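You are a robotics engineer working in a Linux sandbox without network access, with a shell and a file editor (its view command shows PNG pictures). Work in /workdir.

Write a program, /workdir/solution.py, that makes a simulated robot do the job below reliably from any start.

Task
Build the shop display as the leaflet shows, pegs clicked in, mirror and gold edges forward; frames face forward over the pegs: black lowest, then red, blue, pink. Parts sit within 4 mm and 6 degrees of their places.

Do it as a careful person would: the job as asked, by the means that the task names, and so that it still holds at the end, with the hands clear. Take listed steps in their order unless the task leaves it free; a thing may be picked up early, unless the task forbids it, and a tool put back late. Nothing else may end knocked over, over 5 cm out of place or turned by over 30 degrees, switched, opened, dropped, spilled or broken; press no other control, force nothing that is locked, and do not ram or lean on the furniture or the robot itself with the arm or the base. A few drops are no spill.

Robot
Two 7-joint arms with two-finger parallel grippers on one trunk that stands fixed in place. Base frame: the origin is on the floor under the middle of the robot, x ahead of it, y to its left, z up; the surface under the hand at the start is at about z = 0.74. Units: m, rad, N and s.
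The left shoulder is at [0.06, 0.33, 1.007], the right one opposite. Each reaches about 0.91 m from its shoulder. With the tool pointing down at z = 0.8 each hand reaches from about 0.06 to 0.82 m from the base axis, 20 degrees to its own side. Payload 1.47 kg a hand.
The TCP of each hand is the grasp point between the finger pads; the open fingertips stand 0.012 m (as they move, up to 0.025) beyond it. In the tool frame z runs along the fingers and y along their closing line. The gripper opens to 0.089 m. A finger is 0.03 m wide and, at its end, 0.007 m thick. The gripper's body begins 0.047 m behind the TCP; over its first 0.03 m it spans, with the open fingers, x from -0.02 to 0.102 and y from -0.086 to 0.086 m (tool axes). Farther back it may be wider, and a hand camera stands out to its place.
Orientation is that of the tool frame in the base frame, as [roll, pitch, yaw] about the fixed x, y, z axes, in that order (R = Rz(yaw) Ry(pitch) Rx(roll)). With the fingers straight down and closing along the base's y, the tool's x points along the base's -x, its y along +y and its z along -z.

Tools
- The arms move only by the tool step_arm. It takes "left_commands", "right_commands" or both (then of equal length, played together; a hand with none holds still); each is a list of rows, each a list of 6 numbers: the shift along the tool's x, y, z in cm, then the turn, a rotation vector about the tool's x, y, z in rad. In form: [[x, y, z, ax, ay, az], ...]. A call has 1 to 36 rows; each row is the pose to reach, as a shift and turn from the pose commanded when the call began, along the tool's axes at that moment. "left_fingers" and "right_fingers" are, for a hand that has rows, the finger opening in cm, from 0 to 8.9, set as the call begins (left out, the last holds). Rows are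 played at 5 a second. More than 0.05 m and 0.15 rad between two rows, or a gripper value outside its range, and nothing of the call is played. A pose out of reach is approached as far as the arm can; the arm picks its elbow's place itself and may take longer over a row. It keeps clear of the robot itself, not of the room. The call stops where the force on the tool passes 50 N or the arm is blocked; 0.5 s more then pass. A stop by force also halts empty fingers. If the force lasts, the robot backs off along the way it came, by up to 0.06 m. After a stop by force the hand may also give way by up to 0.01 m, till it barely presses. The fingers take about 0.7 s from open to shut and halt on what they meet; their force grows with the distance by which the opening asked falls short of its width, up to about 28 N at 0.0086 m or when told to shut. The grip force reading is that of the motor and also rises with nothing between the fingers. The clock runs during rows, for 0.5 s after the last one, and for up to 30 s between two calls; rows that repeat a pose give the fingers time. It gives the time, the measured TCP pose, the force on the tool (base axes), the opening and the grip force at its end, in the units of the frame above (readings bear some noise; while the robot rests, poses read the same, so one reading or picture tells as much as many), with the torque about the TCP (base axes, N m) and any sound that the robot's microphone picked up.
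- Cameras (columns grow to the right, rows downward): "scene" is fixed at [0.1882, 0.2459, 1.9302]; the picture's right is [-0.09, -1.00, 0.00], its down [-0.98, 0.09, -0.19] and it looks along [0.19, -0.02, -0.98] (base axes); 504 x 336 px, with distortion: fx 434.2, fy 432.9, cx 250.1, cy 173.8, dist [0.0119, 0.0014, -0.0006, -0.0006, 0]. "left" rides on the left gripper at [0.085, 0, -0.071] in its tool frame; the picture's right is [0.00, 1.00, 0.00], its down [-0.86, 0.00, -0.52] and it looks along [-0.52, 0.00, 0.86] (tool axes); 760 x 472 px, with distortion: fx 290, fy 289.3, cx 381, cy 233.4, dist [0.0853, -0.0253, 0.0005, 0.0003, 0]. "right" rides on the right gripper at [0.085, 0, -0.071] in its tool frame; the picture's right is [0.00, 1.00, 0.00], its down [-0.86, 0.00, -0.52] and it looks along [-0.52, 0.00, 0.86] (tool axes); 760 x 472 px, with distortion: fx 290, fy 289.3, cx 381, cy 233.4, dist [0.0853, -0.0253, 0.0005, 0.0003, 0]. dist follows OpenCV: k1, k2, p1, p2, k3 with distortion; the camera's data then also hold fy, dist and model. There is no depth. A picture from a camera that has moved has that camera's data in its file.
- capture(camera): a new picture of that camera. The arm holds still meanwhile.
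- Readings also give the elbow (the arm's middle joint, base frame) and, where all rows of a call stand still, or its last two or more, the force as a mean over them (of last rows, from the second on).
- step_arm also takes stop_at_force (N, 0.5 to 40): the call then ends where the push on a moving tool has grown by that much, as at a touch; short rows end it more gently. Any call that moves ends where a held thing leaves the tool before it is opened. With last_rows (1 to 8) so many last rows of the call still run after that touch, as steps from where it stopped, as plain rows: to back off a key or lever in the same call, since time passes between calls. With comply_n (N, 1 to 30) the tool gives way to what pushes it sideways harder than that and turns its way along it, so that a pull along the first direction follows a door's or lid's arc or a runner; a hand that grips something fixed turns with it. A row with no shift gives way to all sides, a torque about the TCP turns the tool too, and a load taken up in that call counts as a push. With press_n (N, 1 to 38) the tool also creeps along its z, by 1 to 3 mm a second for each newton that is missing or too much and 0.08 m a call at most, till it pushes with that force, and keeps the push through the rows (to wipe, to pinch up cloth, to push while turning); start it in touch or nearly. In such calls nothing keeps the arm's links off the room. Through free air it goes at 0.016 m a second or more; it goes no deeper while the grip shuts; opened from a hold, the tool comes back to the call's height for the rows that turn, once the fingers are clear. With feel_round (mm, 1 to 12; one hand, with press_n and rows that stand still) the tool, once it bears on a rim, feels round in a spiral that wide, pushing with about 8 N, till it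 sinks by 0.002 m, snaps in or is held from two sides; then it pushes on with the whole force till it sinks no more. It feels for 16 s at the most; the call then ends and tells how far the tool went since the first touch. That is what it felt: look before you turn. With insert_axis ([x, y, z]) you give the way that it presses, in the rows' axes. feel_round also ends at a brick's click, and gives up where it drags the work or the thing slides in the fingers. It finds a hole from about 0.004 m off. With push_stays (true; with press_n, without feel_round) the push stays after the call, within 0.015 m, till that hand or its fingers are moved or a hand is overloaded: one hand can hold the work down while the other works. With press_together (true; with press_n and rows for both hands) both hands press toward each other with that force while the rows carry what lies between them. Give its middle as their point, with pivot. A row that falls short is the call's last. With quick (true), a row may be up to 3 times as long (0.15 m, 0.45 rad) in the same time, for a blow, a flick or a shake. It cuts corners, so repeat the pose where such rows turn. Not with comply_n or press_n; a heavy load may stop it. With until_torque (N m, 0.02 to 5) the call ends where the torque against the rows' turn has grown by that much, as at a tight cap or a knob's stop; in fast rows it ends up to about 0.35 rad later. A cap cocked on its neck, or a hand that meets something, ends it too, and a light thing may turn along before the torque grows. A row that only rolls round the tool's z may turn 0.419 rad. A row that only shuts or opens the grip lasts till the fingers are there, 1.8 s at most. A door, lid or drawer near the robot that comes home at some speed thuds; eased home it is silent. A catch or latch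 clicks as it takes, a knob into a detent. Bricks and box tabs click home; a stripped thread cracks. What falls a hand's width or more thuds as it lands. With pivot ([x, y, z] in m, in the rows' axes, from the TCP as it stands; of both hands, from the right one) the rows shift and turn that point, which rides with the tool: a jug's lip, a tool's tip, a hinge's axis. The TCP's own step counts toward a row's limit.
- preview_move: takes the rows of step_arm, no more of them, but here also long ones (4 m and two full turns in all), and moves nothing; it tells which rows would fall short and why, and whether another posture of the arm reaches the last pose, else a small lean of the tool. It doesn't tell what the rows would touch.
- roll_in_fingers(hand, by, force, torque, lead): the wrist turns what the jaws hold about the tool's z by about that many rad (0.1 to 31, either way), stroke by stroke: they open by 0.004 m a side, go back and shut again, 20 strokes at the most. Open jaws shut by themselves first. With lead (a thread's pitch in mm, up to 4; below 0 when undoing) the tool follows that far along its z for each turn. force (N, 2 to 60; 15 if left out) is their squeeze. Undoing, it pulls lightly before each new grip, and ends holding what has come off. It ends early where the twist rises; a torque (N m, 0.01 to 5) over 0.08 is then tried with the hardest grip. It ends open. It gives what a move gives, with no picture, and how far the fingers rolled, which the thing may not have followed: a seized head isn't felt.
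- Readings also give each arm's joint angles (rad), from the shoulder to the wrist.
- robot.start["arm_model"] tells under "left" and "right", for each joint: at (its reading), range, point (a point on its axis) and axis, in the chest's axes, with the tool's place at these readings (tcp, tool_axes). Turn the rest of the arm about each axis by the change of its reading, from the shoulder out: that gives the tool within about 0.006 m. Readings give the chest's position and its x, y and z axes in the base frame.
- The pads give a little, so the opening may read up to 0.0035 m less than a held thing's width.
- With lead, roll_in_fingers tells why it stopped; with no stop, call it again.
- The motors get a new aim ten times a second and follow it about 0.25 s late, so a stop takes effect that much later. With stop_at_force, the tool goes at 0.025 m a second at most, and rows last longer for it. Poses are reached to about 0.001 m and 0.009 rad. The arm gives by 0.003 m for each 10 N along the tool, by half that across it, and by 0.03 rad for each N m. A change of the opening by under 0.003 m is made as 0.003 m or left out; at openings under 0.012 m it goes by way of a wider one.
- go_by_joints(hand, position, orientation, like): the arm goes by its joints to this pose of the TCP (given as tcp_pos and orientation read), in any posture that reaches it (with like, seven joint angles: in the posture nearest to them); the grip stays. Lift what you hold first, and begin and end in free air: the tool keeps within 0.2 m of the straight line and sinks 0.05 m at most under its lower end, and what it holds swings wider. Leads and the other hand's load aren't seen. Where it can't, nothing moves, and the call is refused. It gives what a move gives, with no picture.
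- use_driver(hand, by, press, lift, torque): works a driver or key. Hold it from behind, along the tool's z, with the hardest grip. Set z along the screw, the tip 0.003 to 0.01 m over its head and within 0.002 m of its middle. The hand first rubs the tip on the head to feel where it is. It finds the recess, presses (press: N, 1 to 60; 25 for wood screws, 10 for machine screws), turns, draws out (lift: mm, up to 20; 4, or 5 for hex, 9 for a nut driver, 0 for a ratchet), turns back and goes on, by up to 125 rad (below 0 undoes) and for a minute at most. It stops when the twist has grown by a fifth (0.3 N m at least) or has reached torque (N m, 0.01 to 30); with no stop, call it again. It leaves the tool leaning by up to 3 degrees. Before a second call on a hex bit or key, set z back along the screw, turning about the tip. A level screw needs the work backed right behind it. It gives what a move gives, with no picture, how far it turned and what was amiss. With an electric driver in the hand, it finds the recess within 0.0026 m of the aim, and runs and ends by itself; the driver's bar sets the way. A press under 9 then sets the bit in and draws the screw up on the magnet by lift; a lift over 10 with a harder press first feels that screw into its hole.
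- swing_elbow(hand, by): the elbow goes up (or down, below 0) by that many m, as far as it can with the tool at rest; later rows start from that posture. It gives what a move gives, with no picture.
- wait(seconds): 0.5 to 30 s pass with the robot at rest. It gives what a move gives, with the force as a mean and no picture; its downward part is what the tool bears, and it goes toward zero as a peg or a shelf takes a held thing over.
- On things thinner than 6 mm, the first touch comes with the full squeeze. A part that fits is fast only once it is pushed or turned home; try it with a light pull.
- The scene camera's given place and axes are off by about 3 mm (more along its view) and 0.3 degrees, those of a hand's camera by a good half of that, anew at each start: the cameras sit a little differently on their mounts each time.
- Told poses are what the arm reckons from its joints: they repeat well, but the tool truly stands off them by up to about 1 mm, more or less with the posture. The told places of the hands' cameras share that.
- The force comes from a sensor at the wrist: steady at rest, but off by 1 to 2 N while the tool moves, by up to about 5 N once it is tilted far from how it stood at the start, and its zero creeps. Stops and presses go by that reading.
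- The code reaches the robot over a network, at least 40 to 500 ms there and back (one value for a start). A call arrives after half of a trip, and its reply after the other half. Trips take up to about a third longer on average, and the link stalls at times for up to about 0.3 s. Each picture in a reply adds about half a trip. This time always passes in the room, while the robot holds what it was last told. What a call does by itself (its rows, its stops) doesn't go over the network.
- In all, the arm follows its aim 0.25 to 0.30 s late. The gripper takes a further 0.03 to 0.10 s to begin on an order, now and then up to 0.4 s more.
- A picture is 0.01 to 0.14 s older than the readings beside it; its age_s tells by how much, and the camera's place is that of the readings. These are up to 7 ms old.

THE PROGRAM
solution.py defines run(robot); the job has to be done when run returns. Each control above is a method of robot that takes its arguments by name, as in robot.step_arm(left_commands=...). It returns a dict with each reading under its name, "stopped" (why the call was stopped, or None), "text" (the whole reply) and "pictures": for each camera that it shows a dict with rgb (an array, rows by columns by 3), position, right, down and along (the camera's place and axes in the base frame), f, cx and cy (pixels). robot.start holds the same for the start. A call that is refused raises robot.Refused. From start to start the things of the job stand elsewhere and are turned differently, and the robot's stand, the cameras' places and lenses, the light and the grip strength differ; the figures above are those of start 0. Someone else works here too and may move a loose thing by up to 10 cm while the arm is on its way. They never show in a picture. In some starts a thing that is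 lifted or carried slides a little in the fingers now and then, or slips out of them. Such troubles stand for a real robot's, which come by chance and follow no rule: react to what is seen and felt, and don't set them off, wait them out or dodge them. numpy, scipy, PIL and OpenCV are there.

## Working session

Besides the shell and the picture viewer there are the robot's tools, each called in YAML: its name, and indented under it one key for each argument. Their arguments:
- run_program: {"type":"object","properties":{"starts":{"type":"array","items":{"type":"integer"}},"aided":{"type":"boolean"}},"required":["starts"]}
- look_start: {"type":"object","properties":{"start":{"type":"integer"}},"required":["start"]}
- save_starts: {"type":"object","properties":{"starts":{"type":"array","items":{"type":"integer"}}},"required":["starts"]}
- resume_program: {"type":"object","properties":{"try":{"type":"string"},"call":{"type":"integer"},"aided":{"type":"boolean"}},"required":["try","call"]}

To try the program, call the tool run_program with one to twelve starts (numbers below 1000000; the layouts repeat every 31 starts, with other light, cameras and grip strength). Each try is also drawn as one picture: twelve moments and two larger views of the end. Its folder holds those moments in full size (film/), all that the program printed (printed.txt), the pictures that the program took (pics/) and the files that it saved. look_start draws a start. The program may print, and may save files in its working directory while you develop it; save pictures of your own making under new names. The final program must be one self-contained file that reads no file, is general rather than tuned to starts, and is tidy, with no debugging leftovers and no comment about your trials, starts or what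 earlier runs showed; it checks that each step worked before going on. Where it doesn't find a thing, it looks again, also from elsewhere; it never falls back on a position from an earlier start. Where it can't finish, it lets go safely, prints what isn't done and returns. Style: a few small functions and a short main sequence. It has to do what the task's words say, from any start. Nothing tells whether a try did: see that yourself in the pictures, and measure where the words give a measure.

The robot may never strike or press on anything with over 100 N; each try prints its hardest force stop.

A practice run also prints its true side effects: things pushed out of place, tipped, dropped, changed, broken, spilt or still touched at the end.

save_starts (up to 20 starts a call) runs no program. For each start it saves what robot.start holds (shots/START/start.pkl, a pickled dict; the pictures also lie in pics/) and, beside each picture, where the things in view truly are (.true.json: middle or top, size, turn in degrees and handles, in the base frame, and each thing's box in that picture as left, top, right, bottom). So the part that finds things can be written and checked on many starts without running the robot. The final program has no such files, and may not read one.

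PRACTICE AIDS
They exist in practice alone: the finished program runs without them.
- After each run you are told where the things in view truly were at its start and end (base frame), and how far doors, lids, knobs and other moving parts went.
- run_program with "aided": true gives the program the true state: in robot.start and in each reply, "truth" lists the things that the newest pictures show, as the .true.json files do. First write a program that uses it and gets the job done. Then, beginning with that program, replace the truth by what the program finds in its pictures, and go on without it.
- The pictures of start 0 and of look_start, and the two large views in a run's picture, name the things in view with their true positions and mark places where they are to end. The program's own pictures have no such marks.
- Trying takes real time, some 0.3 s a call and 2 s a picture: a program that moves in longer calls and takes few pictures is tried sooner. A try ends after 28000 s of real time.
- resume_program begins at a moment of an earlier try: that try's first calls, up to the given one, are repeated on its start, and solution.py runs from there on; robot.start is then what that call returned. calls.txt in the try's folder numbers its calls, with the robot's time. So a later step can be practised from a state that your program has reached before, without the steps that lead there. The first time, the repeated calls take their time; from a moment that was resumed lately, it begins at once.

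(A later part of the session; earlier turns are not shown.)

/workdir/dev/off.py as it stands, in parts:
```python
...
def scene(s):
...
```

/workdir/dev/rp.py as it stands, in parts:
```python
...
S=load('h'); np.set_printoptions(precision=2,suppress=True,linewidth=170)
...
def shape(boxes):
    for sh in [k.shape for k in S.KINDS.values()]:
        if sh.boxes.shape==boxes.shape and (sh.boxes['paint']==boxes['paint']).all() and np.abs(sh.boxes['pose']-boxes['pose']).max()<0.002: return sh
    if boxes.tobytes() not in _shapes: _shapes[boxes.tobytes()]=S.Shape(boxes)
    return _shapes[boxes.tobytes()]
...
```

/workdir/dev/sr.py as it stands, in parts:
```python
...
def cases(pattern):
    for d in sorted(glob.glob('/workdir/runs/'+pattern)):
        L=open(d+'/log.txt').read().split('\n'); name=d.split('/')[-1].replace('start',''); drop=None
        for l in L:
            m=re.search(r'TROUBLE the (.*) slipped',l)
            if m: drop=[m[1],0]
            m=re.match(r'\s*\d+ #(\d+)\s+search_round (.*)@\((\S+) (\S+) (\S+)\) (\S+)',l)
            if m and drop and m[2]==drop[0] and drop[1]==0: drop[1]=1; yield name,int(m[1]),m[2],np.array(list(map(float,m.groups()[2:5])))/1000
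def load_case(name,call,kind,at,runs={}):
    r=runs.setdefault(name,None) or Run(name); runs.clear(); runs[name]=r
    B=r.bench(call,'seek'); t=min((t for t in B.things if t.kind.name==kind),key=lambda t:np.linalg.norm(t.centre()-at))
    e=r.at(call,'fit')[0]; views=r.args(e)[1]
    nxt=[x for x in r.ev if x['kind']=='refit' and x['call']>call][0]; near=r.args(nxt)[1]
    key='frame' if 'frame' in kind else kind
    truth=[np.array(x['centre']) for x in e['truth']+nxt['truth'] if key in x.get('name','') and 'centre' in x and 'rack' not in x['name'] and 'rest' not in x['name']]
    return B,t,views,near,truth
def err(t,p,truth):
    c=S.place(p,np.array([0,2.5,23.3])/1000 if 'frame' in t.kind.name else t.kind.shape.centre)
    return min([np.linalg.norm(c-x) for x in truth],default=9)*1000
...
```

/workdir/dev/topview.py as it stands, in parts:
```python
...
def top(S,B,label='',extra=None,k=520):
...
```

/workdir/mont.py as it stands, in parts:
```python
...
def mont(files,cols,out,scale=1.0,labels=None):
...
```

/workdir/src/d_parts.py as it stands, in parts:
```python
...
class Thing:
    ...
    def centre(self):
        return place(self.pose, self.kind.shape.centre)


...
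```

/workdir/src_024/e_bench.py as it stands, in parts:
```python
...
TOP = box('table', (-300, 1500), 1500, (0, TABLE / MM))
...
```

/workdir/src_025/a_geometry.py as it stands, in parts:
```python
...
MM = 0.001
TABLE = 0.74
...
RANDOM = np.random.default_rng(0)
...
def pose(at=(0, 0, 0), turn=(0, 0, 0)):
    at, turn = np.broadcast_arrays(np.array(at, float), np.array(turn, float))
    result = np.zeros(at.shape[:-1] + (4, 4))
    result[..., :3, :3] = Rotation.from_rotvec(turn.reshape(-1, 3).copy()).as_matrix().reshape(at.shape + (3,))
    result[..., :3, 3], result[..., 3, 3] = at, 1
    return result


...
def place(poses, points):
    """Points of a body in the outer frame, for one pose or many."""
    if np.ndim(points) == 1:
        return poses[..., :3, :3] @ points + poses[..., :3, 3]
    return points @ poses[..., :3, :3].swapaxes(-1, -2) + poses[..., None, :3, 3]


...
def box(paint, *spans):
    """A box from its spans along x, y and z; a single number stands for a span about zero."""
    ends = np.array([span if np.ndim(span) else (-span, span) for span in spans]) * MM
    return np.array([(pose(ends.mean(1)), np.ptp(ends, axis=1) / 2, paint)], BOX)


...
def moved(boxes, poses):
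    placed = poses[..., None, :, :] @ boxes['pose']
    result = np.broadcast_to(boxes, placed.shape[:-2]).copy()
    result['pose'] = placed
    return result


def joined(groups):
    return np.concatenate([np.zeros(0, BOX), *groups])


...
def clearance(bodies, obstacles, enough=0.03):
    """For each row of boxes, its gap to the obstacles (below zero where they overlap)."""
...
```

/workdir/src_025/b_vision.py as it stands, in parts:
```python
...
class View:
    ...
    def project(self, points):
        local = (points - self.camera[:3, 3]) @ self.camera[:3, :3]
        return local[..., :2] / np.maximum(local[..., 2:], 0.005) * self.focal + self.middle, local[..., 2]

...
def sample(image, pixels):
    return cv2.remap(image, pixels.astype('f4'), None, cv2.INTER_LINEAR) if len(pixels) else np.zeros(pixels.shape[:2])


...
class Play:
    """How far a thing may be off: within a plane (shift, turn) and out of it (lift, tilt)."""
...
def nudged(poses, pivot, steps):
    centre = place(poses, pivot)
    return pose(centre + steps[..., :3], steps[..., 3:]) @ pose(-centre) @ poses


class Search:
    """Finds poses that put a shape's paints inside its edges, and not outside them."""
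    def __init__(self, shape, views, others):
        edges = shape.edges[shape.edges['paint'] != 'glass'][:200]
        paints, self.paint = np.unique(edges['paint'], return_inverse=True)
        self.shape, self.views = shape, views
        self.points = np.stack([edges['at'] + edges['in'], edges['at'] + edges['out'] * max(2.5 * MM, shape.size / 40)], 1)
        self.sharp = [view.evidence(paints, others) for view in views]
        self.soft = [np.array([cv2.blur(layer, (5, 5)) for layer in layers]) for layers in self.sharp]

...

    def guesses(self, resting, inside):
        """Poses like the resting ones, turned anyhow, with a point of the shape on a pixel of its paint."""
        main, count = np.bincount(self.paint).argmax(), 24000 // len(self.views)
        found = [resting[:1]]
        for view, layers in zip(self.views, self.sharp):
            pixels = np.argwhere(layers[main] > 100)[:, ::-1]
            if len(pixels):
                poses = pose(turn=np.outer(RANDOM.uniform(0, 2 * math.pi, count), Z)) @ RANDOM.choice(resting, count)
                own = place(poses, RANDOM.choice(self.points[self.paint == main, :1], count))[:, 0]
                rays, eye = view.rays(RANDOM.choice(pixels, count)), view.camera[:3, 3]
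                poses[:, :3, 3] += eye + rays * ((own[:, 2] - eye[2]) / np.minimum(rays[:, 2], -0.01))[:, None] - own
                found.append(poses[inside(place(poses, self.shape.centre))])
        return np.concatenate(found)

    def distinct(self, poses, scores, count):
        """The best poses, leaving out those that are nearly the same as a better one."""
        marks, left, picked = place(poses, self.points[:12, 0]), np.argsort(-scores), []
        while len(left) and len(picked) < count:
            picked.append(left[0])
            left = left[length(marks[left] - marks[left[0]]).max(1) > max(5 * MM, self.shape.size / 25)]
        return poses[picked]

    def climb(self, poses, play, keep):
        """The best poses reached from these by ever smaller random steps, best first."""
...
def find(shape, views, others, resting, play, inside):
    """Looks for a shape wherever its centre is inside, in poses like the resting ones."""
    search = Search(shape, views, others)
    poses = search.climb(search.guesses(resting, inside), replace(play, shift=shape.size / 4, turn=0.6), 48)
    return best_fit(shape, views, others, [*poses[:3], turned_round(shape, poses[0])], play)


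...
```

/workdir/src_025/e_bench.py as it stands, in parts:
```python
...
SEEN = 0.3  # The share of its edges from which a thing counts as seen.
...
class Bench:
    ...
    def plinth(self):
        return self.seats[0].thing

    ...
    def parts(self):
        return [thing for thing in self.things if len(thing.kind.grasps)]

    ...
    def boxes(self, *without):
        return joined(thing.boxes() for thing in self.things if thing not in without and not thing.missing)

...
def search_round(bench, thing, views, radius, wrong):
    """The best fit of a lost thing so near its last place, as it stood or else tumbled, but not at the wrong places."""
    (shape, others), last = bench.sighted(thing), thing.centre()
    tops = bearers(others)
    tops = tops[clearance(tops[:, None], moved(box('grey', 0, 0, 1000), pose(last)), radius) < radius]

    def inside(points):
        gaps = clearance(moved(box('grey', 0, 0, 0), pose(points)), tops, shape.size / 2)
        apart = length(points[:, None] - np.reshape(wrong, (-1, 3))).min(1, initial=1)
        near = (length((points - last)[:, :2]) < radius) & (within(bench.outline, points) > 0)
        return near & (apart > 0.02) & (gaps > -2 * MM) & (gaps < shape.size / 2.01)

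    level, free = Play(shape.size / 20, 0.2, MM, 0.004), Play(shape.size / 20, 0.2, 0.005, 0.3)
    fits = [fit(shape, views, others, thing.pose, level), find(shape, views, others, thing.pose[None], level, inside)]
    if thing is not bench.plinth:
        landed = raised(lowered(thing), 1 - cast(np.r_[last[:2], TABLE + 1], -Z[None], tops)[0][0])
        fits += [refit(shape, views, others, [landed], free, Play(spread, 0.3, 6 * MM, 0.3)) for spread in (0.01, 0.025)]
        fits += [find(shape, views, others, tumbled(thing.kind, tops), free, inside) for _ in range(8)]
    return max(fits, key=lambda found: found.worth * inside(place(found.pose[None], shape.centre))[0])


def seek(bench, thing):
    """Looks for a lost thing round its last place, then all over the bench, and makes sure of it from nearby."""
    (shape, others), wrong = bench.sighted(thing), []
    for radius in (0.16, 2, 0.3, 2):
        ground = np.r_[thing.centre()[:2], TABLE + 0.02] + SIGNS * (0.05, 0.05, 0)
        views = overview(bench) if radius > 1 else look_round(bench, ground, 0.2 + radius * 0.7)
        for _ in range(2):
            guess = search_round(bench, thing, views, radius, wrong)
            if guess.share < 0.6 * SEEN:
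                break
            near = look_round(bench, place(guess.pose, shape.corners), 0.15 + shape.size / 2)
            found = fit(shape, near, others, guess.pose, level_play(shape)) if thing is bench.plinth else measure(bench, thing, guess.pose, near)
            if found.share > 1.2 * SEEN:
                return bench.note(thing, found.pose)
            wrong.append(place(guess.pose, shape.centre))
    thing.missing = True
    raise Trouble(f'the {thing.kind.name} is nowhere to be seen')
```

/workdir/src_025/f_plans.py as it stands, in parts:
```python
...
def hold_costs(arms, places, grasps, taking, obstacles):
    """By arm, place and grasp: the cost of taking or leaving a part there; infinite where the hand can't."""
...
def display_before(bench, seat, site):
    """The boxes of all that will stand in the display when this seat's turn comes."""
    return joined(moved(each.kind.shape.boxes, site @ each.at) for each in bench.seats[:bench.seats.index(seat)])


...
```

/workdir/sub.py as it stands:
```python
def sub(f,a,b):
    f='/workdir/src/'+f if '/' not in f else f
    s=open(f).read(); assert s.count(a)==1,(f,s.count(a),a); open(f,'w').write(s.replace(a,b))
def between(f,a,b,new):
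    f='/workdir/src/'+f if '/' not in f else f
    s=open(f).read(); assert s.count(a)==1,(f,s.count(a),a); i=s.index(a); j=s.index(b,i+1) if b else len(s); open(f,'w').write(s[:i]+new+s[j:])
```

```bash
cd /workdir && export OMP_NUM_THREADS=1 && python - <<'EOF'
from sub import *
between('b_vision.py','    def guesses(self, resting, inside):','    def distinct(','''    def on_paint(self, view, layers, heights):
        """Points at these heights that a view shows in the shape's main paint."""
        pixels, eye = np.argwhere(layers[self.main] > 100)[:, ::-1], view.camera[:3, 3]
        rays = view.rays(RANDOM.choice(pixels if len(pixels) else [(0, 0)], len(heights)))
        return eye + rays * ((heights - eye[2]) / np.minimum(rays[:, 2], -0.01))[:, None]

    def own_points(self, poses):
        return place(poses, RANDOM.choice(self.points[self.paint == self.main, :1], len(poses)))[:, 0]

    def guesses(self, resting, inside):
        """Poses like the resting ones, turned any way, with a point of the shape on a pixel of its paint."""
        count, found = 24000 // len(self.views), [resting[:1]]
        for view, layers in zip(self.views, self.sharp):
            poses = pose(turn=np.outer(RANDOM.uniform(0, 2 * math.pi, count), Z)) @ RANDOM.choice(resting, count)
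            own = self.own_points(poses)
            poses[:, :3, 3] += self.on_paint(view, layers, own[:, 2]) - own
            found.append(poses[inside(place(poses, self.shape.centre))])
        return np.concatenate(found)

    def tumbles(self, inside):
        """Poses turned anyhow and at any height, with a point of the shape where several views show its paint."""
        heights = TABLE + 0.25 * RANDOM.random(80000 // len(self.views)) ** 2
        points = np.concatenate([self.on_paint(view, layers, heights) for view, layers in zip(self.views, self.sharp)])
        votes = sum(sample(layers[self.main], view.project(points.reshape(-1, 100, 3))[0]).ravel() / 255
                    for view, layers in zip(self.views, self.soft))
        points = points[np.argsort(RANDOM.random(len(points)) * 0.6 - votes)[:8000]]
        points = np.r_[points[:1], points[inside(points)]]
        poses = pose(turn=Rotation.from_quat(RANDOM.normal(size=(30000, 4))).as_rotvec())
        poses[:, :3, 3] = RANDOM.choice(points, len(poses)) - self.own_points(poses)
        lowest = place(poses, self.points[:40, 0])[..., 2].min(1)
        return np.r_[poses[:1], poses[(lowest > TABLE - 5 * MM) & inside(place(poses, self.shape.centre))]]

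''')
sub('b_vision.py','self.shape, self.views = shape, views','self.shape, self.views, self.main = shape, views, np.bincount(self.paint).argmax()')
sub('b_vision.py','''    """Looks for a shape wherever its centre is inside, in poses like the resting ones."""
    search = Search(shape, views, others)
    poses = search.climb(search.guesses(resting, inside), replace(play, shift=shape.size / 4, turn=0.6), 48)
''','''    """Looks for a shape wherever its centre is inside, in poses like the resting ones or, with none given, in any."""
    search = Search(shape, views, others)
    poses = search.tumbles(inside) if resting is None else search.guesses(resting, inside)
    poses = search.climb(poses, replace(play, shift=shape.size / 4, turn=0.6), 48)
''')
sub('e_bench.py',"for _ in range(8)]","for _ in range(3)]\n        fits += [find(shape, views, others, None, Play(0.02, 0.4, 0.02, 0.4), inside) for _ in range(5)]")
sub('e_bench.py',"gaps = clearance(moved(box('grey', 0, 0, 0), pose(points)), tops, shape.size / 2)","gaps = clearance(moved(box('grey', 0, 0, 0), pose(points)), joined([TOP, others]), shape.size / 2)")
EOF
cat > dev/sr2.py <<'EOF'
from sr import *
f0=S.find; log=[]
def spy(*a):
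    t0=time.time(); r=f0(*a); log.append((a[3] is None,r,time.time()-t0)); return r
S.find=spy
for name,call,kind,at in cases(sys.argv[1]):
    if not any(k in kind for k in sys.argv[2].split(',')): continue
    B,t,views,near,truth=load_case(name,call,kind,at); out=''
    for vs in (views,views+near):
        log.clear(); f=S.search_round(B,t,vs,0.16,[]); f2=S.search_round(B,t,vs,0.16,[])
        ok=lambda r: err(t,r.pose,truth)<6 and r.share>0.45
        out+=f' | {f.share:.2f}/{err(t,f.pose,truth):3.0f} {f2.share:.2f}/{err(t,f2.pose,truth):3.0f} old {sum(ok(r) for a,r,_ in log if not a)}/8 new {sum(ok(r) for a,r,_ in log if a)}/10 {np.mean([x for a,_,x in log if a]):.1f}s'
    print(f'{name:7s}',call,f'{kind:12s}',out,flush=True)
EOF
python dev/sr2.py '02[456]_*' frame,mirror
```

```text
024_14  469 black frame   | 0.56/  1 0.56/  1 old 0/8 new 0/10 1.0s | 0.54/  1 0.53/  1 old 1/8 new 0/10 1.2s
025_1   158 mirror        | 0.73/  1 0.72/  1 old 1/8 new 3/10 0.9s | 0.72/  2 0.74/  2 old 6/8 new 10/10 1.0s
025_17  88 mirror        | 0.75/  3 0.75/  3 old 6/8 new 10/10 0.6s | 0.73/  1 0.73/  1 old 6/8 new 10/10 0.8s
025_22  114 mirror        | 0.77/  1 0.77/  1 old 6/8 new 10/10 0.9s | 0.75/  1 0.75/  1 old 6/8 new 10/10 1.0s
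025_25  105 mirror        | 0.78/  1 0.78/  1 old 6/8 new 10/10 0.9s | 0.80/  1 0.80/  1 old 6/8 new 10/10 1.1s
025_6   112 mirror        | 0.28/ 64 0.21/118 old 0/8 new 0/10 0.7s | 0.26/ 60 0.27/108 old 1/8 new 0/10 0.7s
025_9   116 mirror        | 0.75/  3 0.75/  3 old 6/8 new 9/10 0.7s | 0.73/  2 0.73/  2 old 6/8 new 10/10 0.8s
026_12  240 mirror        | 0.42/ 89 0.35/ 98 old 0/8 new 0/10 0.8s | 0.20/ 93 0.20/ 90 old 0/8 new 0/10 1.0s
026_19  210 mirror        | 0.56/ 30 0.80/  1 old 0/8 new 0/10 1.1s | 0.75/  1 0.75/  1 old 5/8 new 10/10 1.1s
026_19  250 black frame   | 0.60/  2 0.60/  2 old 5/8 new 2/10 1.3s | 0.55/  1 0.55/  1 old 6/8 new 5/10 1.7s
026_21  207 mirror        | 0.75/  4 0.75/  4 old 6/8 new 10/10 0.8s | 0.68/  2 0.68/  2 old 6/8 new 10/10 0.8s
026_21  242 black frame   | 0.58/  1 0.58/  1 old 3/8 new 3/10 0.7s | 0.57/  1 0.57/  1 old 5/8 new 6/10 0.9s
026_23  231 mirror        | 0.71/  1 0.71/  1 old 6/8 new 6/10 0.9s | 0.66/  1 0.66/  1 old 6/8 new 9/10 1.0s
026_23  271 black frame   | 0.21/332 0.27/346 old 0/8 new 0/10 0.5s | 0.16/334 0.16/351 old 0/8 new 0/10 1.0s
026_24  173 mirror        | 0.37/100 0.32/ 87 old 6/8 new 5/10 0.9s | 0.16/ 67 0.17/ 67 old 6/8 new 10/10 1.2s
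026_24  213 black frame   | 0.34/ 10 0.33/ 10 old 0/8 new 0/10 0.6s | 0.48/  1 0.50/  2 old 0/8 new 3/10 0.9s
026_26  200 mirror        | 0.80/  1 0.80/  1 old 5/8 new 10/10 1.0s | 0.80/  1 0.80/  1 old 6/8 new 10/10 1.1s
026_26  242 black frame   | 0.55/  1 0.56/  1 old 6/8 new 6/10 0.5s | 0.54/  1 0.55/  1 old 6/8 new 10/10 0.6s
026_27  166 mirror        | 0.70/ 40 0.80/ 25 old 0/8 new 2/10 0.7s | 0.37/ 49 0.37/ 28 old 0/8 new 0/10 0.9s
Still running in the background as job /tmp/bash_jobs.1000/08975b42de52 (pid 12858).
```

```bash
sleep 45; tail -3 /tmp/bash_jobs.1000/08975b42de52/stdout; cd /workdir; grep -n "def search_round" -A42 src/e_bench.py | head -5
```

```text
026_27  166 mirror        | 0.70/ 40 0.80/ 25 old 0/8 new 2/10 0.7s | 0.37/ 49 0.37/ 28 old 0/8 new 0/10 0.9s
026_6   198 mirror        | 0.84/  2 0.84/  2 old 6/8 new 1/10 0.9s | 0.70/  1 0.70/  1 old 6/8 new 1/10 0.9s
026_6   237 black frame   | 0.29/ 20 0.31/ 13 old 0/8 new 0/10 0.9s | 0.59/  1 0.59/  1 old 1/8 new 1/10 1.1s
317:def search_round(bench, thing, views, radius, wrong):
318-    """The best fit of a lost thing so near its last place, as it stood or else tumbled, but not at the wrong places."""
319-    (shape, others), last = bench.sighted(thing), thing.centre()
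320-    tops = bearers(others)
321-    tops = tops[clearance(tops[:, None], moved(box('grey', 0, 0, 1000), pose(last)), radius) < radius]
```

```bash
cd /workdir && export OMP_NUM_THREADS=1 && python - <<'EOF'
from sub import *
sub('e_bench.py','''            wrong.append(place(guess.pose, shape.centre))
''','''            views = views + near
            wrong += [place(guess.pose, shape.centre)] * bool(found.share < 0.6 * SEEN)
''')
EOF
cat > dev/t6.py <<'EOF'
from off import *
from topview import top
from mont import mont
B=scene(16); here=B.plinth.pose; print(here[:3,3],[ (t.kind.name,t.centre()) for t in B.things if t.kind.name in('dish','panel rack','mirror rack','rails')])
def per_seat(site):
    out=[]
    for seat in B.seats[3:]:
        g=seat.kind.grasps; c=S.hold_costs(B.arms,(site@seat.at)@seat.kind.twins[:2],g,False,S.joined([B.boxes(B.plinth,*B.parts()),S.display_before(B,seat,site)]))
        out.append(c.min())
    return np.array(out)
print([s.kind.name[:4] for s in B.seats[3:]])
steps=S.RANDOM.uniform((-0.22,-0.1,0,0,0,-0.6),(0,0.1,0,0,0,0.6),(20000,6)); ways=S.nudged(here,np.zeros(3),steps[:,None]*np.linspace(0.2,1,5)[:,None])
free=S.clearance(S.moved(B.plinth.kind.hull,ways)[...,0],B.boxes(B.plinth,*B.parts()))>0.004
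st=steps[free]; W=ways[free,-1]; o=np.argsort(st[:,0])[:60:10]
print('stay',per_seat(here))
for k in o: print((st[k]*[1000,1000,0,0,0,57])[[0,1,5]],per_seat(W[k]))
mont([top(S,B,'16',k=800)],1,'view/a.png')
EOF
python dev/t6.py
```

```text
[0.73 0.16 0.74] [('mirror rack', array([ 0.65, -0.02,  0.75])), ('panel rack', array([0.66, 0.33, 0.75])), ('rails', array([0.71, 0.54, 0.75])), ('dish', array([0.54, 0.24, 0.75]))]
['shel', 'shel', 'shel', 'shel', 'peg', 'peg', 'peg', 'peg', 'mirr', 'head', 'name', 'blac', 'red ', 'blue', 'pink']
stay [ 0.    0.    0.86   inf  1.05  1.05  2.27   inf  4.09   inf  3.28 -0.55 -0.21  1.84   inf]
[-41.37 -15.56  -7.88] [ 0.    0.    0.    3.52  1.05  1.05  1.05   inf  2.31   inf  3.28 -0.55 -0.55 -0.55  2.09]
[-34.23  -1.26  -3.48] [ 0.    0.    0.     inf  1.05  1.05  1.05   inf  3.25   inf  3.28 -0.55 -0.55 -0.16  2.5 ]
[-29.85   4.41  -6.03] [ 0.    0.    0.     inf  1.05  1.05  1.05   inf  4.25   inf  3.28 -0.55 -0.55 -0.16  2.25]
[-27.69  15.86   1.84] [ 0.    0.    0.    2.39  1.05  1.05  1.05   inf  4.19   inf  3.28 -0.55 -0.55  0.79   inf]
[-25.58   3.92  -2.55] [ 0.    0.    0.15   inf  1.05  1.05  1.05   inf  4.21   inf  3.28 -0.55 -0.55 -0.1   3.24]
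[-24.73   1.7   -6.34] [ 0.    0.    0.24   inf  1.05  1.05  1.05   inf  4.23   inf  3.28 -0.55 -0.55 -0.16  2.35]
```

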